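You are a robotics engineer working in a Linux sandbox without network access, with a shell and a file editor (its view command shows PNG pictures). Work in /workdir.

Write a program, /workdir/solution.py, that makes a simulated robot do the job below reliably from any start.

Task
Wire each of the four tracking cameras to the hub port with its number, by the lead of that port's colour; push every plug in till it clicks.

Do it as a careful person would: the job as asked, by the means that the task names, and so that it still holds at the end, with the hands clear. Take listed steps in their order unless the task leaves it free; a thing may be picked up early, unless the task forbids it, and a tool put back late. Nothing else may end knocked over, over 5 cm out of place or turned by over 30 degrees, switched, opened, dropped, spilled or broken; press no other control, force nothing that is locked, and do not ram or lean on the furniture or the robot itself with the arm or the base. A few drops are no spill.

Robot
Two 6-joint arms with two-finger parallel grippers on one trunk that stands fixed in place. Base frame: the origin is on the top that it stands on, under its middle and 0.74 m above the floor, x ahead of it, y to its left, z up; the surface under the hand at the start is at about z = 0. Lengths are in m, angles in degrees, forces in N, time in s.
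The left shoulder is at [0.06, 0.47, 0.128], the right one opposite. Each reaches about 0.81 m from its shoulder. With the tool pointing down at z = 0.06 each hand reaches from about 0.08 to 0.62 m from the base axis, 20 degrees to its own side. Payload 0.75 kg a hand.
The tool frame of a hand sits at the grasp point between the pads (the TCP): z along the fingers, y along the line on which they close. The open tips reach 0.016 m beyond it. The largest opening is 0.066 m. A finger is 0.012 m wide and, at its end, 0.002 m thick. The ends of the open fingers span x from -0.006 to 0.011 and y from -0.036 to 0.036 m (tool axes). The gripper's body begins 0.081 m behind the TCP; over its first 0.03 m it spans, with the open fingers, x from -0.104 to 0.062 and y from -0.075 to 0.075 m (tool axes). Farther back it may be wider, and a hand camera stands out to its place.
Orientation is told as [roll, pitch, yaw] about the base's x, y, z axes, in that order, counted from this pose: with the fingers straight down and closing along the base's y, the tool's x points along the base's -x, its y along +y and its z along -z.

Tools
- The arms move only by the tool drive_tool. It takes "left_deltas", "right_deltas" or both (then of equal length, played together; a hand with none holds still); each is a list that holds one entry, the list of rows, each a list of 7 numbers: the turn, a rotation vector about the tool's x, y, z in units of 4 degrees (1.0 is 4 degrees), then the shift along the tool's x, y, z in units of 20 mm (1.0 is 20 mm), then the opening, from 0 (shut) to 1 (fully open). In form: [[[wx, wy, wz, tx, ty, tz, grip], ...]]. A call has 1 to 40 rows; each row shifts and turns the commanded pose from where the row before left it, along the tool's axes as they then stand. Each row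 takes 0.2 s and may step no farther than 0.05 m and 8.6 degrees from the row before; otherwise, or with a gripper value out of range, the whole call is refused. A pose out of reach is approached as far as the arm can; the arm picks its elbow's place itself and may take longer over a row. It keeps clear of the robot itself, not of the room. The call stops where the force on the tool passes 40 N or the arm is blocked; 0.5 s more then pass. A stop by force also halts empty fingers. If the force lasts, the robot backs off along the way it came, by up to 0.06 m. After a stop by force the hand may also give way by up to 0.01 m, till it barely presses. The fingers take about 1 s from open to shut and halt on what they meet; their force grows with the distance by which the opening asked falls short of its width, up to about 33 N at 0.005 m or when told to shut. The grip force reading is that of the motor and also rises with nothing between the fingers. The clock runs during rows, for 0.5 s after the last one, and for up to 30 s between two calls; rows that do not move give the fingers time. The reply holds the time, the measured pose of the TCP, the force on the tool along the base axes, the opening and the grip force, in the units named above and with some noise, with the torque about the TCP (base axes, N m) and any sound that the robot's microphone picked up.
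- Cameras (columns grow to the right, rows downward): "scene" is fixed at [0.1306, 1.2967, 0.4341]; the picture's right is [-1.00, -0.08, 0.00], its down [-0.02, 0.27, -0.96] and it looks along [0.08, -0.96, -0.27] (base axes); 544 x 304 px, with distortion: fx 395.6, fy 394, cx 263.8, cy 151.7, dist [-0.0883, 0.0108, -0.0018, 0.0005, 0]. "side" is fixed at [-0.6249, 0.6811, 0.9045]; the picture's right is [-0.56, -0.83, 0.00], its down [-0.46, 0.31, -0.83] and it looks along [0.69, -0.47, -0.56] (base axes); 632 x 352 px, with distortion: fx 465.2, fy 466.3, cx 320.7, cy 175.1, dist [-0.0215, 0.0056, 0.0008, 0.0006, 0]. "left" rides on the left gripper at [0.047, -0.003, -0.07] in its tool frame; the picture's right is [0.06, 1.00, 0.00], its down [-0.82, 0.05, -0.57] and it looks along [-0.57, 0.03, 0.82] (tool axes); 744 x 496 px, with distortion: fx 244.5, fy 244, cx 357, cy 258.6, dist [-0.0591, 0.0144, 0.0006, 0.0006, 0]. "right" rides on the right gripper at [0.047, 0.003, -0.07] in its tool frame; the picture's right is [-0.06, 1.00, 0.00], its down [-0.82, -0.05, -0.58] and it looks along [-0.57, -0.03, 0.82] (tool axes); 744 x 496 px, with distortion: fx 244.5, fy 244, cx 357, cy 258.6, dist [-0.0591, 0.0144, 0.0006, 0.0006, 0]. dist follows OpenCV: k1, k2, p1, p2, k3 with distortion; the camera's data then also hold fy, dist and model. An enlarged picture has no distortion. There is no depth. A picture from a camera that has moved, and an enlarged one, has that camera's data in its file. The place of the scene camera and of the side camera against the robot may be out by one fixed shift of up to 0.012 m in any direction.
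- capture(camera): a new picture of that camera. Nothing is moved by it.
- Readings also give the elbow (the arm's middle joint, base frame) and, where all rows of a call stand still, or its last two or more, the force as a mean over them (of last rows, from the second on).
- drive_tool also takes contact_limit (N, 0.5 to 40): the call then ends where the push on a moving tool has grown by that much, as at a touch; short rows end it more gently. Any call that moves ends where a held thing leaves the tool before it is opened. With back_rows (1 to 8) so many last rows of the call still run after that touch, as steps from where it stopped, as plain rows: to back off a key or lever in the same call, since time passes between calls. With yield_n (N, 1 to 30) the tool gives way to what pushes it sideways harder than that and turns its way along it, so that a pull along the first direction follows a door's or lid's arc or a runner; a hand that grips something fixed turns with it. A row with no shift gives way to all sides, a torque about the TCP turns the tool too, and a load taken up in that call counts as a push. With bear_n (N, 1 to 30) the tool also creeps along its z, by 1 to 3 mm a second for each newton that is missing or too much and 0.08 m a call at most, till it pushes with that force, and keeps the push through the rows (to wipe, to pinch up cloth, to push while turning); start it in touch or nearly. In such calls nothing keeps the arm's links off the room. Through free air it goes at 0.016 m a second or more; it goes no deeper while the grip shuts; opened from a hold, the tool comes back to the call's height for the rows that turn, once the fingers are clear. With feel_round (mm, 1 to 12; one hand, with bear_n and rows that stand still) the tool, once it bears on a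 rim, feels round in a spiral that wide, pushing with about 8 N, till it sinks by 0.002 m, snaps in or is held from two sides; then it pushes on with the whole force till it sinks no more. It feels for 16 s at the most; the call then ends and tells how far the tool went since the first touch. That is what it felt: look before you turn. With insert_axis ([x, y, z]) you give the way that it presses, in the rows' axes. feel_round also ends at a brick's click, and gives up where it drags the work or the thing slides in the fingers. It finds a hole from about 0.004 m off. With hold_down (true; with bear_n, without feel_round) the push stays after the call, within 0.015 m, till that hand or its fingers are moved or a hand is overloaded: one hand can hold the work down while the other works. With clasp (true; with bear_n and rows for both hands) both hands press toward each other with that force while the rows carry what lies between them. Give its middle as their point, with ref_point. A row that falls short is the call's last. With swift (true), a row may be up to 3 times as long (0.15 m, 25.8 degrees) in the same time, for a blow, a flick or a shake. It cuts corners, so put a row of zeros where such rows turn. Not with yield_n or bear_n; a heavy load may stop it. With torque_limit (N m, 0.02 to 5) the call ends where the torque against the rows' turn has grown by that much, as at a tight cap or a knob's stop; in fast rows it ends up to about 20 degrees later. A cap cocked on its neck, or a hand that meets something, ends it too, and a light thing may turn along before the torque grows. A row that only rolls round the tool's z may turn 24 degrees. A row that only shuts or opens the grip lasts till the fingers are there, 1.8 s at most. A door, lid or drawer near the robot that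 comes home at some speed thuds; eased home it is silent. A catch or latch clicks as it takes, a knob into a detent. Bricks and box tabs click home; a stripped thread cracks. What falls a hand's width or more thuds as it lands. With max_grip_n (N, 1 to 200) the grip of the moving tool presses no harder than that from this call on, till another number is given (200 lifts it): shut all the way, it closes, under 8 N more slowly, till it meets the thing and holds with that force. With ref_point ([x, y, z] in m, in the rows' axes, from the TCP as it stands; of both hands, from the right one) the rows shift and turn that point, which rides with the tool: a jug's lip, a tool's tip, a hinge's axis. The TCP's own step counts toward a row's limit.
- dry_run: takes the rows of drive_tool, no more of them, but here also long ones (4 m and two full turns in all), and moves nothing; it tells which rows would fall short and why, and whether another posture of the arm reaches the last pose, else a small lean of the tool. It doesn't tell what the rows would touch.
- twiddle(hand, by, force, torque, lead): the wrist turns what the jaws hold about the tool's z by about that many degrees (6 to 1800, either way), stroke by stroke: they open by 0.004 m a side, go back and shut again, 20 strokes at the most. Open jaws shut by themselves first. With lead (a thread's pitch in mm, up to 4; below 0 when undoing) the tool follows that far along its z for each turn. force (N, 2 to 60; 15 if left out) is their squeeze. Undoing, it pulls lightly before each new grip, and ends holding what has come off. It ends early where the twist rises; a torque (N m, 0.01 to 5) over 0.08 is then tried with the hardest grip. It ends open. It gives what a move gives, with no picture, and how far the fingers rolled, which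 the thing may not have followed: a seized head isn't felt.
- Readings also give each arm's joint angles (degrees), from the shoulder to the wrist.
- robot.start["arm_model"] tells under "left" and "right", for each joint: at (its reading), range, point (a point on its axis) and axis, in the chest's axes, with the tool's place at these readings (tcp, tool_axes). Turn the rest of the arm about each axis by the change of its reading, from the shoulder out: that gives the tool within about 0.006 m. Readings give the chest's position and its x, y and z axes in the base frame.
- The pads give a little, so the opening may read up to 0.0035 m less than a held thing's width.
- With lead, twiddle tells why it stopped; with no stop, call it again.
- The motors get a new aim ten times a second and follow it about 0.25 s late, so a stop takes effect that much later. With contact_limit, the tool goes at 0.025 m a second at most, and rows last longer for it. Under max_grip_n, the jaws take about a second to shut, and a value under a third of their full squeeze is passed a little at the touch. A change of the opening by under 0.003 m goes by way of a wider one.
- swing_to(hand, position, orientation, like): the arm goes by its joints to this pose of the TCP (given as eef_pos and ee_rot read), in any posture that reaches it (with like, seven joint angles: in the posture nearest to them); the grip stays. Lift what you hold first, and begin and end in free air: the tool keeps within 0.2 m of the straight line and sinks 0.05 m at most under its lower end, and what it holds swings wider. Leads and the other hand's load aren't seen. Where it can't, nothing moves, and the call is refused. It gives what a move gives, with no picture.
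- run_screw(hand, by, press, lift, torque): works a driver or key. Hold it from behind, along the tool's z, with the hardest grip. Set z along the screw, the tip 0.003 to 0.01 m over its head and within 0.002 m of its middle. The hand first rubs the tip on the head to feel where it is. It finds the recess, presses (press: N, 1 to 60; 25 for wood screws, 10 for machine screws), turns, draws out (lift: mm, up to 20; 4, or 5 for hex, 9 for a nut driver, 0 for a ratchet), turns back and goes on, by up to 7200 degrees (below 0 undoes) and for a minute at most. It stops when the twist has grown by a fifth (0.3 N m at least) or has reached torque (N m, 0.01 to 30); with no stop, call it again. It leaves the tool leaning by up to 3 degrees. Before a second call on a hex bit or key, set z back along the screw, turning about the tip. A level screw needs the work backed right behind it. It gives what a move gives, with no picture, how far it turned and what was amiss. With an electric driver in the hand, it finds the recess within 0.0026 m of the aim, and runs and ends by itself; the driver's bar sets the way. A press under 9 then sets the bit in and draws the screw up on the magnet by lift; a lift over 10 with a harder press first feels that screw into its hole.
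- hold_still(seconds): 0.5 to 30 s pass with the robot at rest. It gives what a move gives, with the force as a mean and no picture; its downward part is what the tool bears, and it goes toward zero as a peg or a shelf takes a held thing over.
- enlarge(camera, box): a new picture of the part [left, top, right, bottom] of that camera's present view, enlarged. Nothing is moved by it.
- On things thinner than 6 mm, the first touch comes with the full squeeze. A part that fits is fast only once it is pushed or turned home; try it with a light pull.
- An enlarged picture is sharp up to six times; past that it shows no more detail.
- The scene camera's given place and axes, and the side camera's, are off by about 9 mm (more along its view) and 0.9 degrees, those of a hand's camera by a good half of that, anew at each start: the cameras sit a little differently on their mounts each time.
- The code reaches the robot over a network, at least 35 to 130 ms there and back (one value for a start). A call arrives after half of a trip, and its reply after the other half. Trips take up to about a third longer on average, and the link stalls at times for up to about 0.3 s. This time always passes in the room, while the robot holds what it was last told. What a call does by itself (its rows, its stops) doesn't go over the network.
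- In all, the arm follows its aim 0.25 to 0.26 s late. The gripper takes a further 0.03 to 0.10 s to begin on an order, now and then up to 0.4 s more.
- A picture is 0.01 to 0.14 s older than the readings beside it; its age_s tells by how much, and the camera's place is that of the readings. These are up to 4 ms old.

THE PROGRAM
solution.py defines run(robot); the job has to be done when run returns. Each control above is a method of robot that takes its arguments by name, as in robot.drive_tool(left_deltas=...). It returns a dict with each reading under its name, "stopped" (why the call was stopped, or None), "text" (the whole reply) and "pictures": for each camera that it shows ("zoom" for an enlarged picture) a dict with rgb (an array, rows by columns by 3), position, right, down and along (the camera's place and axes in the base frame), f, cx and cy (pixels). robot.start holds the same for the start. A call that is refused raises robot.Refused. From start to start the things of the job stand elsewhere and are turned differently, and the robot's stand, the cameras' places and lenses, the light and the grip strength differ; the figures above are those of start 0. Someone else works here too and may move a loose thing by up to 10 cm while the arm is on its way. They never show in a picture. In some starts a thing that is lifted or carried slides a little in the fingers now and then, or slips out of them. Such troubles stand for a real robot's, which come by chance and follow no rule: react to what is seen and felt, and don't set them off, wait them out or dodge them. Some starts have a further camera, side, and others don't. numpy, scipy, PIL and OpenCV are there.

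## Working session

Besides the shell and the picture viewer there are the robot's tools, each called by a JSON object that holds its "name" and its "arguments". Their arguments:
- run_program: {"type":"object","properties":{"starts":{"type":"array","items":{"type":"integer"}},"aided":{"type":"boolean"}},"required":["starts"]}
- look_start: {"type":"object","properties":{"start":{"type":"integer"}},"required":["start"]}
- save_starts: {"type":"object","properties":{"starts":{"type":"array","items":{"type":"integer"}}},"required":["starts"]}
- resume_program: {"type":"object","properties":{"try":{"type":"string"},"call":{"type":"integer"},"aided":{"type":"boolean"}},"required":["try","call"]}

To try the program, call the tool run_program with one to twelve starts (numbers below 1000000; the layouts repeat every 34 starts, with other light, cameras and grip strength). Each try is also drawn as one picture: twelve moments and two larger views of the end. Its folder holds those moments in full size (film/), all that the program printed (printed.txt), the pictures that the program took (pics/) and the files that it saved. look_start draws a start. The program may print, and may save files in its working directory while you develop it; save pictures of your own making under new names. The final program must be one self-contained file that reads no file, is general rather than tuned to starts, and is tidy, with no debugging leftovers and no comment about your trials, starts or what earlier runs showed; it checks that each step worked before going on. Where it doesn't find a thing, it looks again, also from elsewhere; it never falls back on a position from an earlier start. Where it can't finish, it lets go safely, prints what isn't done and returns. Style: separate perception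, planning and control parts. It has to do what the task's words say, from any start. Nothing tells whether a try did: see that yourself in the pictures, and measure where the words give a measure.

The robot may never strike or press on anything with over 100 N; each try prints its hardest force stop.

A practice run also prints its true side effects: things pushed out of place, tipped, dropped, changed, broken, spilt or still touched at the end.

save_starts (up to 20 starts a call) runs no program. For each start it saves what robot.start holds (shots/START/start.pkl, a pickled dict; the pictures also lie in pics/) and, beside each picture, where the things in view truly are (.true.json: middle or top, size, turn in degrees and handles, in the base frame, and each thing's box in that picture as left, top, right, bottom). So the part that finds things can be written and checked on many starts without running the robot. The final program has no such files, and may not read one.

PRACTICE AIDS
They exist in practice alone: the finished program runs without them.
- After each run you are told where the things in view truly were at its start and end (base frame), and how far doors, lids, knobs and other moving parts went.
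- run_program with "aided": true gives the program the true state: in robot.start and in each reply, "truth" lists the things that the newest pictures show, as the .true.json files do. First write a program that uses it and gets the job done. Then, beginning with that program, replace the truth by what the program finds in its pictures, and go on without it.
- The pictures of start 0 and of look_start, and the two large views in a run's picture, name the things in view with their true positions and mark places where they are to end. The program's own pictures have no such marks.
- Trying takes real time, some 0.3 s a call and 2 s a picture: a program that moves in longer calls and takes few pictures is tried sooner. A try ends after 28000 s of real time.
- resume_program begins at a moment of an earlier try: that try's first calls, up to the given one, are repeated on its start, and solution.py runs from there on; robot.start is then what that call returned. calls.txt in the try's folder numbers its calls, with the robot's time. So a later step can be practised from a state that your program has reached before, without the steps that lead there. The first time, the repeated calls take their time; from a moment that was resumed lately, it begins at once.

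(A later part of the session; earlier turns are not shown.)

```bash
cd /workdir && cat src/d_plug.py src/e_finger.py; cat dbg.py; cat tr.sh
```

```text
# ------------------------------------------------------------------------ plugs

def box_outline(eye, centre, size, rounding, spacing=0.0012):
    """Points on the outline of a rounded box seen from `eye`, with tangents and normals."""
    half = np.asarray(size) / 2 - rounding
    rows = [np.zeros((0, 9))]
    for a in range(3):
        b, c = (a + 1) % 3, (a + 2) % 3
        tangent = np.eye(3)[a]
        for sb, sc in itertools.product((-1, 1), repeat=2):
            corner = np.array(centre, float)
            corner[[b, c]] += sb * half[b], sc * half[c]
            normal = unit(np.cross(tangent, corner - eye))
            normal *= np.sign(normal[b] * sb + normal[c] * sc)
            if normal[b] * sb >= 0 and normal[c] * sc >= 0:
                run = np.linspace(-1, 1, int(2 * half[a] / spacing)) * (half[a] - 0.0007)
                points = corner + rounding * normal + run[:, None] * tangent
                rows.append(np.c_[points, np.tile(np.r_[tangent, normal], (len(run), 1))])
    return np.vstack(rows)


def behind_box(eye, points, half):
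    """Whether the line of sight to each point passes through a box about the origin."""
    ray = points - eye
    ray = np.where(np.abs(ray) < 1e-9, 1e-9, ray)
    crossings = np.stack([(-half - eye) / ray, (half - eye) / ray])
    enter, leave = crossings.min(axis=0).max(axis=1), crossings.max(axis=0).min(axis=1)
    return (enter < leave) & (enter < 1)


def plug_edges(eye):
    """Outline points of a plug's body and metal tip as seen from `eye`, and which are metal."""
    body = box_outline(eye, (0, 0, 0), BODY, BODY_ROUNDING)
    length = TIP[0] - TIP_CHAMFER
    tip = box_outline(eye, (BODY[0] / 2 + length / 2, 0, 0), (length, *TIP[1:]), 0.0, 0.0008)
    tip = tip[~behind_box(eye, tip[:, :3], BODY / 2 + 0.0003)]
    rows = np.vstack([body, tip])
    return rows[:, :3], rows[:, 3:6], rows[:, 6:], np.arange(len(rows)) >= len(body)


def fit_plug(view, colour, guess, sigma, reach=0.003, prior=None):
    """Refine a plug's pose. Returns it with the shares of body and tip outline that were seen."""
    member = view.member(colour)
    scale = view.pixels_per_metre(guess[:3, 3])
    prior = guess if prior is None else prior
    current, seen = guess, (0.0, 0.0)
    for stage, span in enumerate((reach, reach, reach / 2, 0.001, 0.0006, 0.0005)):
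        span = max(span * scale, 1.5)
        points, tangents, outwards, metal = plug_edges(apply(inverse(current), view.eye))
        turn = current[:3, :3].T
        pixels, normals = outward_normals(view, apply(current, points), tangents @ turn,
                                          outwards @ turn)
        spread = max(0.0004 * scale, 0.7)
        lines, offsets = profiles(view.rgb, pixels, normals, span, spread)
        change = np.linalg.norm(slope(lines), axis=2)
        own, _ = profiles(member, pixels, normals, span, spread)
        inner, outer = np.roll(own, 6, axis=1), np.roll(own, -6, axis=1)
        fitting = np.where(metal[:, None], (1 - inner) * (stage > 1), np.maximum(inner - outer, 0))
        found, strength = peaks(change, offsets, span, np.minimum(change, 0.3) * fitting)
        usable = view.inside(pixels, 4) & (strength > 0.015)
        if usable.sum() < 10:
            return current, (0.0, 0.0)
        weights = usable * np.clip(strength / 0.1, 0, 1)
        current, error = solve_pose(view, current, points, pixels + found[:, None] * normals,
                                    normals, weights, prior, sigma, max(0.6, span / 5))
        good = usable & (np.abs(error) < max(0.7, 0.00022 * scale))
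        seen = (good[~metal].mean(), good[metal].mean() if metal.any() else 0.0)
    return current, seen


def plug_probes():
    """Points of a plug's plan: on its body, on its boot, beside its body, on its metal tip."""
    x, y = BODY[:2] / 2
    body = [(a, b) for a in np.linspace(-x + 0.002, x - 0.002, 6) for b in (-0.006, 0, 0.006)]
    boot = [(-x - a, 0) for a in (0.002, 0.005, 0.008, 0.011, 0.014, 0.017)]
    beside = [(a, s * (y + 0.003)) for a in np.linspace(-x, x, 6) for s in (-1, 1)]
    beside += [(-x - a, s * 0.0085) for a in (0.004, 0.009) for s in (-1, 1)]
    tip = [(x + a, b) for a in (0.005, 0.009) for b in (-0.003, 0, 0.003)]
    return [np.array(points) for points in (body, boot, beside, tip)]


class TableMap:
    """A picture laid out flat at the heights of a lying plug's foot, axis and top."""

    STEP = 0.001

    def __init__(self, view, table, half_size):
        """`table` is a pose on the table top in the middle of the square to be mapped."""
        self.view, self.table, self.half = view, table, np.array(half_size, float)
        x, y = np.meshgrid(*(np.arange(-h, h, self.STEP) for h in self.half))
        self.pixels = [view.project(apply(table, np.stack([x, y, np.full_like(x, z)], axis=-1)))
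                       for z in (0.002, 0.008, 0.0135)]
        self.layers = {colour: [sample(view.member(colour), pixels) for pixels in self.pixels]
                       for colour in COLOURS}

    def cells(self, places):
        return (places + self.half) / self.STEP

    def candidates(self, colour):
        """Places where the colour lies thicker than a cable."""
        mask = (np.minimum(self.layers[colour][1], self.layers[colour][2]) > 0.5).astype(np.uint8)
        depth = cv2.GaussianBlur(cv2.distanceTransform(mask, cv2.DIST_L2, 5), (0, 0), 1.0)
        tops = np.argwhere((depth > 4.0) & (depth < 14) & (depth >= cv2.dilate(depth, np.ones((17, 17)))))
        tops = sorted(tops, key=lambda top: abs(depth[tuple(top)] - 8))[:14]
        return [top[::-1] * self.STEP - self.half for top in tops]

    def match(self, colour, place):
        """The best lie of a plug of this colour near a place: its score and its pose."""
        foot, axis, top = self.layers[colour]
        others = np.max([self.layers[c][2] for c in COLOURS if c != colour], axis=0)
        maps = (np.maximum(np.minimum(foot, top), 0.6 * others), np.maximum(axis, 0.5 * others),
                np.minimum(foot, top), np.minimum(axis, top))
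        best = np.array([*place, 0.0])
        for span, step, turns in ((0.012, 0.002, np.arange(0, 360, 10)),
                                  (0.002, 0.0007, np.arange(-9, 10, 1.5))):
            grid = np.arange(-span, span + 1e-6, step)
            tries = best + np.array(list(itertools.product(grid, grid, turns)))
            cos, sin = np.cos(np.radians(tries[:, 2:])), np.sin(np.radians(tries[:, 2:]))
            score = np.zeros(len(tries))
            for image, probe, weight in zip(maps, plug_probes(), (0.75, 0.25, -0.6, -0.4)):
                places = np.stack([tries[:, :1] + cos * probe[:, 0] - sin * probe[:, 1],
                                   tries[:, 1:2] + sin * probe[:, 0] + cos * probe[:, 1]], axis=-1)
                score += weight * sample(image, self.cells(places)).mean(axis=1)
            best = tries[score >= score.max() - 0.01].mean(axis=0) if span < 0.01 else tries[
                np.argmax(score)]
        return score.max(), self.table @ pose((*best[:2], BODY[2] / 2), rot("z", best[2]))

    def plugs(self, colour, least=0.7):
        """The plugs of a colour on the map as (score, pose), best first."""
        finds = sorted((self.match(colour, place) for place in self.candidates(colour)),
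                       key=lambda find: -find[0])
        kept = []
        for score, plug in finds:
            if score > least and all(np.linalg.norm((plug - k)[:3, 3]) > 0.015 for _, k in kept):
                kept.append((score, plug))
        return kept

    def lead(self, *colours):
        """Base frame places, two millimetres apart, where leads of these colours lie."""
        mask = np.max([self.layers[colour][0] for colour in colours], axis=0) > 0.5
        places = np.argwhere(mask[::2, ::2])[:, ::-1] * 2 * self.STEP - self.half
        return apply(self.table, np.c_[places, np.full(len(places), CABLE / 2)])

    def clutter(self, colour):
        return self.lead(*(c for c in COLOURS if c != colour))

    def pieces(self, colour):
        """Poses of straight bits of a lead's cable with no other lead close by."""
        own, others = self.lead(colour), self.clutter(colour)
        pieces = []
        for place in own[np.unique(np.round(own[:, :2] / 0.008), axis=0, return_index=True)[1]]:
            near = own[np.linalg.norm(own - place, axis=1) < 0.013]
            if len(near) > 12 and not np.any(np.linalg.norm(others - place, axis=1) < 0.012):
                spread, axes = np.linalg.eigh(np.cov(near[:, :2].T))
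                if spread[0] < 0.003 ** 2 and spread[1] > 0.0055 ** 2:
                    yaw = np.degrees(np.arctan2(axes[1, 1], axes[0, 1]))
                    pieces.append(pose(near.mean(axis=0), rot("z", yaw)))
        return pieces


def follow(pieces, plug):
    """Those pieces of cable that follow on from a plug, in their order."""
    tail = plug @ pose((-0.045, 0, 0))
    chain, ahead = [plug], [piece for piece in pieces if distance(piece, tail) < 0.11]
    while ahead and len(chain) < 40:
        tail = min(ahead, key=lambda piece: distance(piece, tail))
        way = tail[:3, 0] * np.sign(tail[:3, 0] @ (tail - chain[-1])[:3, 3])
        chain.append(tail)
        ahead = [piece for piece in pieces if 0.005 < distance(piece, tail) < 0.07
                 and unit((piece - tail)[:3, 3]) @ way > 0.8 and abs(piece[:3, 0] @ way) > 0.6]
    return chain[1:]


def on_side(plug):
    """Whether a plug lies on its narrow side."""
    return abs(plug[2, 1]) > abs(plug[2, 2])


def measure_lying(view, colour, guess, was_on_side):
    """The pose of a lying plug, flat or on its side, and the share of its outline that was seen."""
    def fit(roll, slide):
        start = guess @ pose((slide, 0, 0), rot("x", roll))
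        plug, _ = fit_plug(view, colour, start, [0.012] * 3 + [6] * 3)
        plug, seen = fit_plug(view, colour, plug, [0.012] * 3 + [6] * 3, 0.0015, start)
        return np.mean(seen) + 0.08 * (on_side(plug) == was_on_side), plug, seen[0]

    fits = [fit(roll, 0) for roll in (0, 90)]
    if max(seen for _, _, seen in fits) < 0.75:
        fits += [fit(roll, slide) for roll in (0, 90) for slide in (-0.005, 0.005)]
    clear = [(merit, plug, seen) for merit, plug, seen in fits
             if seen > 0.65 or on_side(plug) == was_on_side]
    return max(clear or fits, key=lambda fit: fit[0])[1:]


def measure_held(view, colour, guess):
    """The pose of a plug between the fingers, wherever it has slid to from `guess`; or None."""
    points, _, outwards, metal = plug_edges(apply(inverse(guess), view.eye))

    def coloured(poses, probes):
        probes = np.einsum("nij,kj->nki", poses[:, :3, :3], probes[~metal]) + poses[:, None, :3, 3]
        return sample(view.member(colour), view.project(probes)).mean(axis=1)

    def contrast(poses):
        """Colour within the outline and none outside; a socket's frame has none in its middle."""
        return (coloured(poses, points - 0.001 * outwards) - coloured(poses, points + 0.001 * outwards)
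                + 2 * np.minimum(coloured(poses, 0.45 * points) - 0.45, 0))

    tries = np.array([guess @ pose((x, 0, z), turn)
                      for turn in rot("y", np.arange(-24.0, 25.0, 6.0)[:, None])
                      for x in np.arange(-0.014, 0.0141, 0.002)
                      for z in np.arange(-0.012, 0.0091, 0.0015)])
    plugs, seen = zip(*(fit_plug(view, colour, start, [0.005, 0.002, 0.005, 2, 6, 2], 0.002)
                        for start in (guess, *tries[np.argsort(-contrast(tries))[:5]])))
    seen, standing_out = np.array(seen) @ (1, 0.3), contrast(np.array(plugs))
    best = np.argmax(seen + standing_out + 0.15 * (np.arange(len(plugs)) == 0))
    return plugs[best] if seen[best] > 0.45 and standing_out[best] > 0.2 else None


def hidden_by_hand(view, plug):
    """A test of which points a held plug and the fingers beside it cover."""
    to_plug = inverse(plug)
    eye = apply(to_plug, view.eye)
    tip = np.array([NOSE - TIP[0] / 2, 0, 0])

    def hidden(points):
        points = apply(to_plug, points)
        between_fingers = eye[1] + (points[:, 1] - eye[1]) * eye[0] / (eye[0] - points[:, 0])
        return (behind_box(eye, points, BODY / 2 + 0.001)
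                | behind_box(eye - tip, points - tip, TIP / 2 + 0.001)
                | (np.abs(between_fingers) > BODY[1] / 2 - 0.0007))

    return hidden


def colour_share(view, colours, points):
    """The share of the points at which a picture shows one of the colours."""
    pixels = view.project(points)[None]
    return float(np.mean(np.max([sample(view.member(c), pixels) for c in colours], axis=0) > 0.5))


def leads_across(view, colour, plug, ahead):
    """The colours of the other leads that lie across a plug, up to `ahead` of its middle."""
    top = [apply(plug, (x, 0, 0)) + (0, 0, 0.007 if x < BODY[0] / 2 else 0.004)
           + y * unit(np.cross((0, 0, 1), plug[:3, 0]))
           for x in np.arange(-0.011, ahead, 0.002) for y in (-0.004, 0, 0.004)]
    return [c for c in COLOURS if c != colour and colour_share(view, [c], np.array(top)) > 0.07]


def lead_beside(view, colour, plug):
    """Whether another lead lies where the fingers go."""
    beside = [(x, side * y, -0.005) for x in np.arange(-0.012, 0.0121, 0.002)
              for y in np.arange(0.012, 0.02, 0.002) for side in (-1, 1)]
    places = apply(pose(plug[:3, 3], rot("z", heading(plug))), beside)
    return colour_share(view, [c for c in COLOURS if c != colour], places) > 0.03


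# ------------------------------------------------------------------------ fingertips

# Three edges of the +y finger as its camera sees them, in tool axes with the jaws shut:
# start, end and the direction away from the finger.
FINGER_EDGES = np.array([
    [(0.0069, 0.0, 0.0171), (-0.0013, 0.0, 0.0166), (0, -1, 0)],
    [(-0.0027, 0.0001, 0.0150), (-0.0096, 0.0019, -0.0035), (0, -1, 0)],
    [(0.0077, 0.0025, 0.0159), (0.0086, 0.0168, 0.0005), (1, 0, 0)]])


def finger_edges(opening, count=10):
    rows = []
    for side, (start, end, away) in itertools.product((-1, 1), FINGER_EDGES):
        points = np.linspace(start, end, count) + (0, opening / 2, 0)
        rows.append(np.c_[points, np.tile(np.r_[unit(end - start), away], (count, 1))]
                    * np.tile((1, side, 1), 3))
    rows = np.vstack(rows)
    return rows[:, :3], rows[:, 3:6], rows[:, 6:]


def fit_fingers(view, tool, opening):
    """Where a picture shows the tool, which the readings put at `tool`; also the share seen."""
    points, tangents, outwards = finger_edges(opening)
    light = np.log(view.rgb.mean(axis=2) + 0.05)
    turn = tool[:3, :3].T
    _, normals = outward_normals(view, apply(tool, points), tangents @ turn, outwards @ turn)
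    scale = view.pixels_per_metre(tool[:3, 3])
    shifts = np.array(list(itertools.product(np.arange(-0.012, 0.0121, 0.001), repeat=3)))
    pixels = view.project(apply(tool, points) + shifts[:, None])
    rise = sample(light, pixels + 0.0009 * scale * normals) - sample(
        light, pixels - 0.0009 * scale * normals)
    current = guess = shifted(tool, shifts[np.argmax(np.clip(rise, -0.5, 0.5).sum(axis=1))])
    for span in (0.0015 * scale, 0.0008 * scale):
        pixels, normals = outward_normals(view, apply(current, points), tangents @ turn,
                                          outwards @ turn)
        lines, offsets = profiles(view.rgb.mean(axis=2), pixels, normals, span, 1.0)
        found, strength = peaks(slope(lines), offsets, span)
        current, error = solve_pose(view, current, points, pixels + found[:, None] * normals,
                                    normals, np.clip(strength / 0.08, 0, 1), guess,
                                    [0.003] * 3 + [0.3] * 3, 0.7)
    return current, np.mean((np.abs(error) < 0.0004 * scale) & (strength > 0.02))




# ---- development only
import pickle as _pk, functools as _ft, traceback as _tb, time as _tm
_LOG=[]; _T=[]; _NOW=[0.0]; _CALL=[0]
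def D(T): return '%s %s'%(np.round(T[:3,3]*1000,1).tolist(),np.round(Rotation.from_matrix(T[:3,:3]).as_euler('xyz',degrees=True),0).astype(int).tolist())
def say(*a): _T.append('%5.0f c%-3d '%(_NOW[0],_CALL[0])+' '.join(str(x) for x in a))
def keep(tag,**kw):
    for k,v in kw.items():
        if isinstance(v,View):
            kw[k]=dict(pose=v.pose,n=getattr(v,'n',None),hand=getattr(v,'hand',None))
    _LOG.append((tag,kw))
def dump():
    _pk.dump(_LOG,open('log.pkl','wb')); open('trace.txt','w').write('\n'.join(_T)+'\n')
def after(owner,name):
    def deco(f):
        g=getattr(owner,name) if owner else globals()[name]
        def w(*a,**k):
            r=g(*a,**k); f(r,*a,**k); return r
        if owner: setattr(owner,name,w)
        else: globals()[name]=w
    return deco
def G(g): return 'grasp(%d,%d,%d)'%(g.yaw,g.pitch,g.roll)
_N=[0]; _STAT={}
def stat(k): _STAT[k]=_STAT.get(k,0)+1
@after(Hand,'look')
def _(v,h,*a,**k):
    _CALL[0]+=1; v.n=_N[0]; v.hand=h.name; _N[0]+=1; keep('look',view=v,tool=h.tool,opening=h.opening)
@after(Hand,'read')
def _(r,h,reply):
    _NOW[0]=reply['time']; _CALL[0]+=('arm_model' not in reply)
    extra=[l for l in reply['text'].split('\n') if not l.startswith(('left_','right_','chest','time','left joints','right joints','stops so far'))]
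    t=' | '.join(extra)
    t=re.sub(r'the force on the tool changed by as much.*','LIMIT',t); t=re.sub(r'\(the readings are from.*','',t); t=t.replace('hand out of reach, approached as far as the arm can','OUT')
    if extra and 'arm_model' not in reply: say('    !',h.name,t[:200])
    if 'OUT' in t: stat('out')
    if 'passed its limit' in t or 'blocked' in t: stat('forcestop')
@after(Hand,'move')
def _(r,h,*tools,**k):
    if not r and 'contact_limit' not in k: say('    ! move short',h.name,D(h.tool),'wanted',D(tools[-1])); stat('short')
@after(Hand,'calibrate')
def _(r,h,v): say('calib',h.name,r,D(inverse(h.told_mount)@h.mount))
@after(None,'find_sockets')
def _(r,v,*a,**k):
    say('  sockets #%d'%v.n,[(c[0],int(T[0,3]*1000),int(T[1,3]*1000),int(T[2,3]*1000)) for c,T in r])
    for c,T in r: keep('socket',view=v,socket=T)
@after(None,'loose_plugs')
def _(r,t,*a):
    say('  loose #%d'%t.view.n,[(p.colour[0],round(float(p.score),2),int(p.pose[0,3]*1000),int(p.pose[1,3]*1000),int(heading(p.pose))) for p in r])
@after(None,'measure_lying')
def _(r,v,c,g,w): keep('plug',view=v,plug=r[0],colour=c,guess=g,kind='lying'); say('  lying #%d'%v.n,c,D(r[0]),round(r[1],2))
@after(None,'leads_across')
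def _(r,v,c,p,ahead):
    if r: say('    covered' if ahead>0.02 else '    TRAPPED #%d'%v.n,r); stat('covered' if ahead>0.02 else 'trapped')
    if ahead<0.02: keep('plug',view=v,plug=p,colour=c,guess=p,kind='lifted')
@after(None,'measure_held')
def _(r,v,c,g):
    keep('plug',view=v,plug=g if r is None else r,colour=c,guess=g,kind='held')
    if r is None: say('  held NOT FOUND #%d'%v.n); stat('heldfail')
    else: say('  held #%d change'%v.n,D(inverse(g)@r))
@after(Entry,'sight')
def _(r,e,p):
    keep('socket',view=_LOG[[i for i,l in enumerate(_LOG) if l[0]=='look'][-1]][1]['view'],socket=e.seen)
    say('  sight',r,'off',np.round(e.offset()*1000,1).tolist(),'sock',D(e.seen),'held',D(e.held))
@after(Entry,'line_up')
def _(r,e):
    if not r: say('  lined False'); stat('badhold')
@after(Entry,'approach')
def _(r,e): say('  lined',r,np.round(e.offset()*1000,1).tolist()); r or stat('unsettled')
@after(Hand,'bear')
def _(r,h,way,f,*a,**k): say('  bear',f,h.clicks,h.reply[h.name+'_wrist_force'],'spare',int(1000*h.arm.spare_reach(h.tool)))
@after(Entry,'push_home')
def _(r,e):
    say('  home',r,np.round(e.offset()*1000,1).tolist())
    stat('in' if r else 'miss')
@after(None,'seen_empty')
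def _(r,v,c,s,slack):
    if slack<0.02 and r is not None: say('  STILL EMPTY'); stat('notsit')
@after(Hand,'could_go')
def _(r,h,tools): _CALL[0]+=1; None
@after(Planner,'pull')
def _(r,pl,plug,pieces,cl): say(' pull',len(pieces),None if r is None else (r[0].name,G(r[1]),D(r[2]),np.round(r[3],2).tolist())); stat('pull')
@after(None,'pull_lead')
def _(r,*a):
    say('  pulled',r)
    if not r: stat('pullfail')
@after(None,'sight_piece')
def _(r,v,c,p): say('  piece #%d'%v.n,None if r is None else D(r))
@after(Job,'inspect')
def _(r,j): say('INSPECTED',r); r or stat('cameout')
@after(None,'close_in')
def _(r,h,rail,p,g): say('  closed in',r,np.round((h.tool-g.tool(p.pose,0,p.crowded))[:3,3]*1000,1).tolist())
@after(None,'close_in')
def _(r,*a): r or stat('closefail')
@after(Hand,'set_opening')
def _(r,h,o):
    if o==0: say('  shut',h.opening)
@after(None,'grip_plug')
def _(r,h,p,g):
    if not r: say('  GRIP FAILED'); stat('gripfail')
@after(None,'set_down')
def _(r,h,t): say('  set down',D(t)); stat('down')
@after(Planner,'shift')
def _(r,pl,plug,*a): say(' shift',None if r is None else (r[0].name,G(r[1]),D(r[2])))
@after(Planner,'next_task')
def _(r,pl,*a):
    if r: say('TASK',r[0].colour,'socket y',int(r[0].rough[1,3]*1000),'plug',D(r[1].pose),'gap',int(1000*pl.rail.gap(r[1].pose[:3,3])),'tries',r[0].tries,'hidden'*r[1].hidden)
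@after(Job,'search')
def _(r,j,o): say('SEARCHED',j.missing()); stat('search')
@after(None,'push_again')
def _(r,h,s): say('PUSHED AGAIN',s.colour,r,h.clicks,h.pops); stat('again')
@after(Hand,'listen')
def _(r,h,reply):
    if reply.get('heard') and 'snap' not in str(reply['heard']): stat(str(reply['heard']))
_take=Job.take
def _take2(j,h,s,p,g,room):
    say(' take',h.name,G(g),'clear',round(1000*j.planner.clearance(h.arm,g,p.pose))); stat('take'); return _take(j,h,s,p,g,room)
Job.take=_take2
_run=run
def run(robot):
    try: _run(robot)
    except Exception: say(_tb.format_exc()); print(_tb.format_exc()[-600:])
    finally: print(_STAT); dump()
#!/bin/bash
# tr.sh run from to
awk -v a=${2:-0} -v b=${3:-99999} '$1>=a && $1<=b' runs/$1/trace.txt | grep -v -e 'loose #' -e 'held #.*change' | sed 's/ sock \[.*held/ held/; s/^ *//; s/  */ /g; s/, /,/g; s/stops so far[^|]*| //' | cut -c1-${4:-170}
```

```bash
cd /workdir && ls runs | tail -12; ./tr.sh 021_start6 0 99999 130 | grep -E 'TASK|shift|pull|FAIL|home|NOT|cover|TRAP|INSP|False|pop|AGAIN|SEARCH' | cut -c1-120 | awk 'NR<=150'
```

```text
018_start3
019_start0
019_start2
020_start5
021_start10
021_start11
021_start12
021_start5
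021_start6
021_start7
021_start8
021_start9
52 c30 SEARCHED []
52 c30 TASK yellow socket y 95 plug [453.1,420.0,7.5] [0,0,82] gap 21 tries 0 
52 c30 shift ('left','grasp(-90,15,0)','[360.0,300.0,7.5] [0,0,82]')
74 c49 TASK yellow socket y 95 plug [312.0,308.0,7.1] [0,0,82] gap 161 tries 1 
78 c52 TASK yellow socket y 95 plug [312.0,308.0,7.1] [0,0,82] gap 161 tries 1 
106 c74 home True [13.0,0.3,-1.2]
108 c77 TASK yellow socket y -273 plug [362.7,-207.0,7.5] [0,0,-98] gap 103 tries 0 
115 c81 TASK yellow socket y -273 plug [362.7,-207.0,7.5] [0,0,-98] gap 103 tries 0 
120 c83 TASK yellow socket y -273 plug [371.3,-322.4,-1.7] [0,2,36] gap 93 tries 1 
126 c85 TASK yellow socket y -273 plug [377.7,-315.6,6.1] [-2,-1,-144] gap 87 tries 2 
126 c85 shift ('right','grasp(180,25,15)','[340.0,-380.0,6.1] [0,0,-144]')
147 c103 TASK yellow socket y -273 plug [364.0,-404.0,7.5] [0,0,-144] gap 100 tries 3 
178 c124 home True [14.7,0.7,-2.2]
181 c127 TASK red socket y 283 plug [413.8,540.4,7.5] [0,0,84] gap 62 tries 0 
187 c131 TASK red socket y 283 plug [413.8,540.4,7.5] [0,0,84] gap 62 tries 0 
214 c152 home True [13.8,0.6,-1.8]
217 c155 TASK red socket y 144 plug [375.9,-80.1,7.5] [0,0,-83] gap 92 tries 0 
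220 c158 TASK red socket y 144 plug [375.9,-80.1,7.5] [0,0,-83] gap 92 tries 0 
224 c160 TASK red socket y 144 plug [327.0,-108.0,4.4] [-13,-6,-100] gap 140 tries 1 
246 c172 ! left heard: pop
247 c175 lined False
257 c183 TASK red socket y 144 plug [291.9,136.6,2.9] [0,0,-1] gap 178 tries 2 
258 c185 TASK red socket y 144 plug [262.8,104.5,10.4] [122,-1,-21] gap 207 tries 3 
258 c185 shift ('left','grasp(90,40,0)','[240.0,60.0,7.5] [0,0,-21]')
264 c189 closed in False [2.6,-3.8,23.9]
264 c189 TASK red socket y 144 plug [259.9,104.1,16.5] [-21,-2,-23] gap 210 tries 4 
269 c191 TASK red socket y 144 plug [262.1,102.9,9.0] [120,-2,-20] gap 208 tries 5 
269 c191 shift ('left','grasp(90,40,0)','[300.0,140.0,7.5] [0,0,-20]')
276 c195 closed in False [-0.6,-3.2,24.5]
276 c195 TASK red socket y 144 plug [260.4,104.5,15.8] [-21,-2,-24] gap 210 tries 6 
281 c197 pull 16 ('left','grasp(0,10,0)','[219.1,122.8,3.0] [0,0,152]',[-0.07,0.02,0.0])
304 c211 pulled True
311 c213 TASK green socket y 413 plug [344.6,281.6,7.5] [0,0,86] gap 128 tries 0 
317 c216 TASK green socket y 413 plug [344.6,281.6,7.5] [0,0,86] gap 128 tries 0 
345 c238 home True [14.1,0.7,-2.1]
347 c241 TASK green socket y 42 plug [349.9,-348.8,7.5] [0,0,-86] gap 114 tries 0 
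347 c241 shift ('right','grasp(0,25,0)','[340.0,-80.0,7.5] [0,0,-86]')
359 c246 TASK green socket y 42 plug [328.9,-124.6,7.5] [0,0,-80] gap 138 tries 1 
366 c250 TASK green socket y 42 plug [328.9,-124.6,7.5] [0,0,-80] gap 138 tries 1 
370 c252 TASK green socket y 42 plug [332.2,-141.4,6.3] [-1,0,-82] gap 135 tries 2 
395 c274 home True [13.6,0.1,-2.9]
398 c277 TASK red socket y 144 plug [184.5,109.0,7.5] [0,0,-39] gap 286 tries 7 
401 c279 TASK blue socket y -144 plug [259.7,-361.2,7.5] [0,0,-88] gap 204 tries 0 
409 c284 TASK blue socket y -144 plug [259.7,-361.2,7.5] [0,0,-88] gap 204 tries 0 
437 c307 home True [13.7,0.6,-0.5]
439 c310 TASK blue socket y -10 plug [245.5,274.0,7.5] [0,0,90] gap 227 tries 0 
447 c314 TASK blue socket y -10 plug [245.5,274.0,7.5] [0,0,90] gap 227 tries 0 
452 c316 TASK blue socket y -10 plug [248.8,328.7,7.8] [0,-1,72] gap 224 tries 1 
465 c328 lined False
475 c336 TASK blue socket y -10 plug [338.9,-6.6,7.5] [0,0,-1] gap 130 tries 2 
484 c340 TASK blue socket y -10 plug [338.9,-6.6,7.5] [0,0,-1] gap 130 tries 2 
486 c342 TASK blue socket y -10 plug [334.9,-0.1,3.6] [-1,2,-30] gap 134 tries 3 
510 c363 home True [14.3,1.2,-0.8]
513 c366 TASK red socket y 144 plug [172.0,97.3,10.7] [119,-2,-46] gap 298 tries 8 
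513 c366 shift ('left','grasp(-90,40,0)','[220.0,80.0,7.5] [0,0,-46]')
528 c371 TASK red socket y 144 plug [110.4,-93.4,7.5] [0,0,-110] gap 357 tries 9 
533 c374 TASK red socket y 144 plug [104.5,-89.5,9.0] [102,2,-110] gap 363 tries 10 
538 c376 shift ('right','grasp(-90,40,0)','[160.0,-120.0,7.5] [0,0,-110]')
564 c396 TASK red socket y 144 plug [160.0,-128.0,7.5] [0,0,-110] gap 307 tries 11 
576 c399 TASK red socket y 144 plug [164.3,-131.3,9.0] [111,-1,-86] gap 303 tries 12 
576 c399 shift ('right','grasp(90,40,0)','[180.0,-80.0,7.5] [0,0,-86]')
586 c404 closed in False [-9.9,1.9,27.4]
586 c404 TASK red socket y 144 plug [165.4,-131.0,3.7] [107,1,-84] gap 302 tries 13 
586 c404 shift ('right','grasp(90,40,0)','[180.0,-80.0,3.7] [0,0,-84]')
590 c408 closed in False [-10.4,2.3,27.7]
590 c408 TASK red socket y 144 plug [165.7,-130.7,4.1] [108,1,-84] gap 301 tries 14 
590 c408 shift ('right','grasp(90,40,0)','[180.0,-80.0,4.1] [0,0,-84]')
610 c426 TASK red socket y 144 plug [172.0,-88.0,7.4] [0,0,-84] gap 295 tries 15 
618 c429 TASK red socket y 144 plug [165.7,-97.4,10.3] [117,-1,-73] gap 302 tries 16 
618 c429 shift ('left','grasp(-90,40,0)','[200.0,-60.0,7.5] [0,0,-73]')
622 c431 TASK red socket y 144 plug [163.3,-93.1,10.2] [17,-5,-68] gap 304 tries 17 
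629 c436 closed in False [-14.4,4.0,12.4]
629 c436 TASK red socket y 144 plug [174.2,-107.2,-3.1] [18,-11,-77] gap 293 tries 18 
629 c436 shift ('left','grasp(0,25,0)','[220.0,-80.0,-3.1] [0,0,-77]')
644 c448 GRIP FAILED
644 c448 TASK red socket y 144 plug [165.0,-94.5,13.7] [90,0,-73] gap 302 tries 19 
652 c452 pull 16 ('right','grasp(0,10,0)','[145.0,-50.3,3.0] [0,0,101]',[0.0,0.17,0.0])
672 c466 pulled True
676 c468 TASK red socket y 144 plug [122.4,48.5,7.5] [0,0,-91] gap 347 tries 20 
696 c482 GRIP FAILED
696 c482 TASK red socket y 144 plug [127.4,54.9,21.9] [90,0,-92] gap 342 tries 21 
696 c483 shift ('left','grasp(-90,40,0)','[180.0,80.0,7.5] [0,0,-92]')
718 c502 TASK red socket y 144 plug [180.0,80.0,7.5] [0,0,-92] gap 290 tries 22 
723 c504 TASK red socket y 144 plug [150.3,27.6,8.9] [124,-1,-76] gap 319 tries 23 
723 c505 shift ('left','grasp(-90,40,0)','[200.0,40.0,7.5] [0,0,-76]')
746 c524 TASK red socket y 144 plug [192.0,88.0,7.5] [0,0,-76] gap 278 tries 24 
751 c526 TASK red socket y 144 plug [164.0,21.3,11.9] [3,0,-67] gap 305 tries 25 
754 c529 TASK red socket y 144 plug [163.8,22.9,15.4] [18,0,-66] gap 305 tries 26 
759 c535 closed in False [8.0,3.6,33.7]
759 c535 TASK red socket y 144 plug [164.7,20.7,9.9] [127,-1,-66] gap 304 tries 27 
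759 c536 shift ('left','grasp(-90,40,0)','[200.0,60.0,7.5] [0,0,-66]')
781 c555 TASK red socket y 144 plug [184.0,84.0,7.5] [0,0,-66] gap 286 tries 28 
786 c557 TASK red socket y 144 plug [160.0,23.0,10.0] [126,-1,-69] gap 309 tries 29 
786 c558 shift ('left','grasp(-90,40,0)','[200.0,60.0,7.5] [0,0,-69]')
835 c587 INSPECTED False
856 c599 SEARCHED []
856 c599 TASK yellow socket y -273 plug [460.9,-76.4,7.5] [0,0,-78] gap 7 tries 4 
856 c599 shift ('right','grasp(90,28,0)','[360.0,-100.0,7.5] [0,0,-78]')
860 c601 covered ['red']
860 c601 TASK yellow socket y -273 plug [461.1,-90.7,7.6] [90,5,-69] gap 6 tries 5 
860 c601 shift ('right','grasp(90,40,0)','[360.0,-100.0,7.5] [0,0,-23]')
881 c619 TASK yellow socket y -273 plug [360.0,-100.0,7.5] [0,0,-23] gap 107 tries 6 
886 c621 covered ['blue']
886 c621 TASK yellow socket y -273 plug [351.1,-146.9,5.8] [89,4,-81] gap 116 tries 7 
886 c621 shift ('right','grasp(90,40,0)','[300.0,-140.0,5.8] [0,0,-81]')
890 c623 covered ['blue']
890 c623 TASK yellow socket y -273 plug [350.7,-148.4,7.8] [99,0,-85] gap 116 tries 8 
893 c625 pull 19 ('left','grasp(180,25,0)','[346.1,-106.6,3.0] [0,0,102]',[0.0,0.07,0.0])
916 c640 pulled True
919 c642 TASK yellow socket y -273 plug [353.1,-108.5,7.5] [0,0,-107] gap 114 tries 9 
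928 c645 TASK yellow socket y -273 plug [344.5,-103.1,7.7] [88,6,-106] gap 123 tries 10 
928 c645 shift ('left','grasp(90,40,0)','[300.0,-60.0,7.5] [0,0,-35]')
948 c656 GRIP FAILED
948 c656 TASK yellow socket y -273 plug [349.8,-107.1,10.9] [86,0,-110] gap 117 tries 11 
948 c656 shift ('left','grasp(90,40,0)','[320.0,-60.0,7.5] [0,0,-36]')
967 c674 TASK yellow socket y -273 plug [320.0,-60.0,7.5] [0,0,-36] gap 148 tries 12 
975 c677 TASK yellow socket y -273 plug [298.1,-119.5,5.7] [88,4,-82] gap 169 tries 13 
975 c677 shift ('right','grasp(90,40,0)','[260.0,-80.0,5.7] [0,0,-82]')
996 c695 TASK yellow socket y -273 plug [284.0,-72.0,6.7] [0,0,-82] gap 184 tries 14 
1001 c697 TASK yellow socket y -273 plug [272.2,-82.0,6.9] [88,3,-101] gap 195 tries 15 
1001 c697 shift ('left','grasp(90,40,0)','[240.0,-40.0,6.9] [0,0,-68]')
1029 c717 TASK yellow socket y -273 plug [248.0,-32.0,7.5] [0,0,-68] gap 220 tries 16 
1042 c722 TASK yellow socket y -273 plug [226.1,-57.8,7.5] [0,0,-85] gap 242 tries 17 
1057 c733 GRIP FAILED
1057 c733 TASK yellow socket y -273 plug [229.3,-67.8,6.6] [90,0,-79] gap 238 tries 18 
1057 c733 shift ('left','grasp(90,40,0)','[200.0,-20.0,6.6] [0,0,-79]')
1076 c744 GRIP FAILED
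1076 c744 TASK yellow socket y -273 plug [236.9,-64.9,13.4] [66,0,-93] gap 231 tries 19 
1076 c744 shift ('left','grasp(90,40,0)','[200.0,-20.0,7.5] [0,0,-93]')
1095 c762 TASK yellow socket y -273 plug [200.0,-20.0,7.5] [0,0,-93] gap 268 tries 20 
1118 c771 covered ['red']
1126 c778 GRIP FAILED
1126 c778 TASK yellow socket y -273 plug [163.7,-11.0,21.8] [-7,7,-116] gap 305 tries 21 
1136 c781 shift ('left','grasp(0,25,0)','[220.0,-20.0,7.5] [0,0,-78]')
1142 c783 TASK yellow socket y -273 plug [158.0,-31.6,11.9] [54,9,-118] gap 310 tries 22 
1147 c785 shift ('right','grasp(-90,40,0)','[200.0,-60.0,7.5] [0,0,-79]')
1153 c787 TASK yellow socket y -273 plug [160.0,-24.0,19.6] [38,5,-109] gap 308 tries 23 
1160 c789 shift ('left','grasp(0,25,0)','[200.0,-60.0,7.5] [0,0,-73]')
1168 c794 closed in False [-1.0,5.8,23.7]
1168 c794 TASK yellow socket y -273 plug [159.9,-37.6,6.5] [-3,-1,-124] gap 308 tries 24 
1181 c799 pull 7 ('left','grasp(0,10,0)','[170.8,5.2,2.0] [0,0,60]',[0.09,0.02,0.0])
1202 c814 pulled True
1206 c816 TASK yellow socket y -273 plug [248.6,-28.2,7.5] [0,0,-120] gap 220 tries 25 
1206 c816 shift ('left','grasp(0,25,0)','[200.0,-40.0,7.5] [0,0,-81]')
1223 c827 GRIP FAILED
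1223 c827 TASK yellow socket y -273 plug [241.9,-22.9,14.0] [90,0,-120] gap 226 tries 26 
1223 c827 shift ('left','grasp(90,40,0)','[200.0,-60.0,7.5] [0,0,-81]')
1246 c845 TASK yellow socket y -273 plug [184.0,-68.0,7.5] [0,0,-81] gap 284 tries 27 
1255 c848 TASK yellow socket y -273 plug [173.2,-75.3,10.5] [56,6,-101] gap 294 tries 28 
1255 c849 shift ('right','grasp(-90,40,0)','[240.0,-80.0,7.5] [0,0,-101]')
```

```bash
cd /workdir && ./tr.sh 021_start6 217 262 170; ls runs/021_start6 runs/021_start6/film; cat show.py
```

```text
217 c155 sockets #48 []
217 c155 TASK red socket y 144 plug [375.9,-80.1,7.5] [0,0,-83] gap 92 tries 0 
220 c157 sockets #49 [('r',477,142,35)]
220 c158 TASK red socket y 144 plug [375.9,-80.1,7.5] [0,0,-83] gap 92 tries 0 
220 c158 take left grasp(0,25,0) clear 14
224 c160 lying #51 red [327.0,-108.0,4.4] [-13,-6,-100] 0.75
224 c160 TASK red socket y 144 plug [327.0,-108.0,4.4] [-13,-6,-100] gap 140 tries 1 
224 c160 take left grasp(0,31,0) clear 23
227 c162 lying #52 red [326.4,-106.9,5.1] [-13,-7,-98] 0.71
229 c164 lying #53 red [325.0,-111.5,2.9] [-16,-8,-97] 0.69
234 c168 closed in True [0.2,-1.3,2.4]
240 c169 shut 0.0151
246 c172 ! left heard: pop
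246 c173 sight True off [-35.3,3.8,14.5] held [-0.0,0.3,15.9] [179,-39,179]
247 c175 sight True off [-29.1,-3.9,21.3] held [-1.5,0.2,12.5] [178,-13,-178]
247 c175 lined False
254 c181 ! left stopped in row 4 (left hand): LIMIT
257 c183 set down [284.5,136.7,15.2] [180,31,179]
257 c183 TASK red socket y 144 plug [291.9,136.6,2.9] [0,0,-1] gap 178 tries 2 
257 c183 take left grasp(0,25,0) clear 88
258 c185 lying #58 red [262.8,104.5,10.4] [122,-1,-21] 0.9
258 c185 TASK red socket y 144 plug [262.8,104.5,10.4] [122,-1,-21] gap 207 tries 3 
258 c185 shift ('left','grasp(90,40,0)','[240.0,60.0,7.5] [0,0,-21]')
258 c185 take left grasp(90,40,0) clear 97
262 c187 lying #59 red [262.4,108.3,12.4] [124,0,-20] 0.9
runs/021_start6:
calls.txt
film
film.png
log.pkl
pics
printed.txt
solution.py
trace.txt

runs/021_start6/film:
00_0s.png
01_44s.png
02_95s.png
03_137s.png
04_227s.png
05_329s.png
06_505s.png
07_696s.png
08_860s.png
09_1010s.png
10_1251s.png
11_1410s.png
from dev import *
import sys
run=sys.argv[1]; sel=eval(sys.argv[2]) if len(sys.argv)>2 else None
log,get=looks(run)
ims={}
for tag,kw in log:
    if 'view' not in kw: continue
    n=kw['view']['n']
    if sel is not None and n not in sel: continue
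    if n not in ims:
        v=get(kw['view']); ims[n]=(v,bgr(v,0.7))
    v,im=ims[n]; v.place(kw['view']['pose'])
    if tag=='plug':
        p=kw['plug']; pts,_,_,_=S.plug_edges(S.apply(S.inverse(p),v.eye)); dots(im,v.project(S.apply(p,pts)),(255,0,255),0.8)
    if tag=='socket':
        dots(im,v.project(S.apply(kw['socket'],S.socket_edges()[0])),(0,255,255),0.8)
cols=int(sys.argv[3]) if len(sys.argv)>3 else 3
sc=float(sys.argv[4]) if len(sys.argv)>4 else 0.8
mont([cv2.resize(ims[n][1],(744,496)) for n in sorted(ims)],'v/a.png',cols,sc,['%d %s'%(n,ims[n][0].file.split('/')[-1]) for n in sorted(ims)])
```

```bash
cd /workdir && python3 show.py runs/021_start6 '[51,52,53,54,55,56,57,58,59]' 3 0.75
```

```text
(no output)
```

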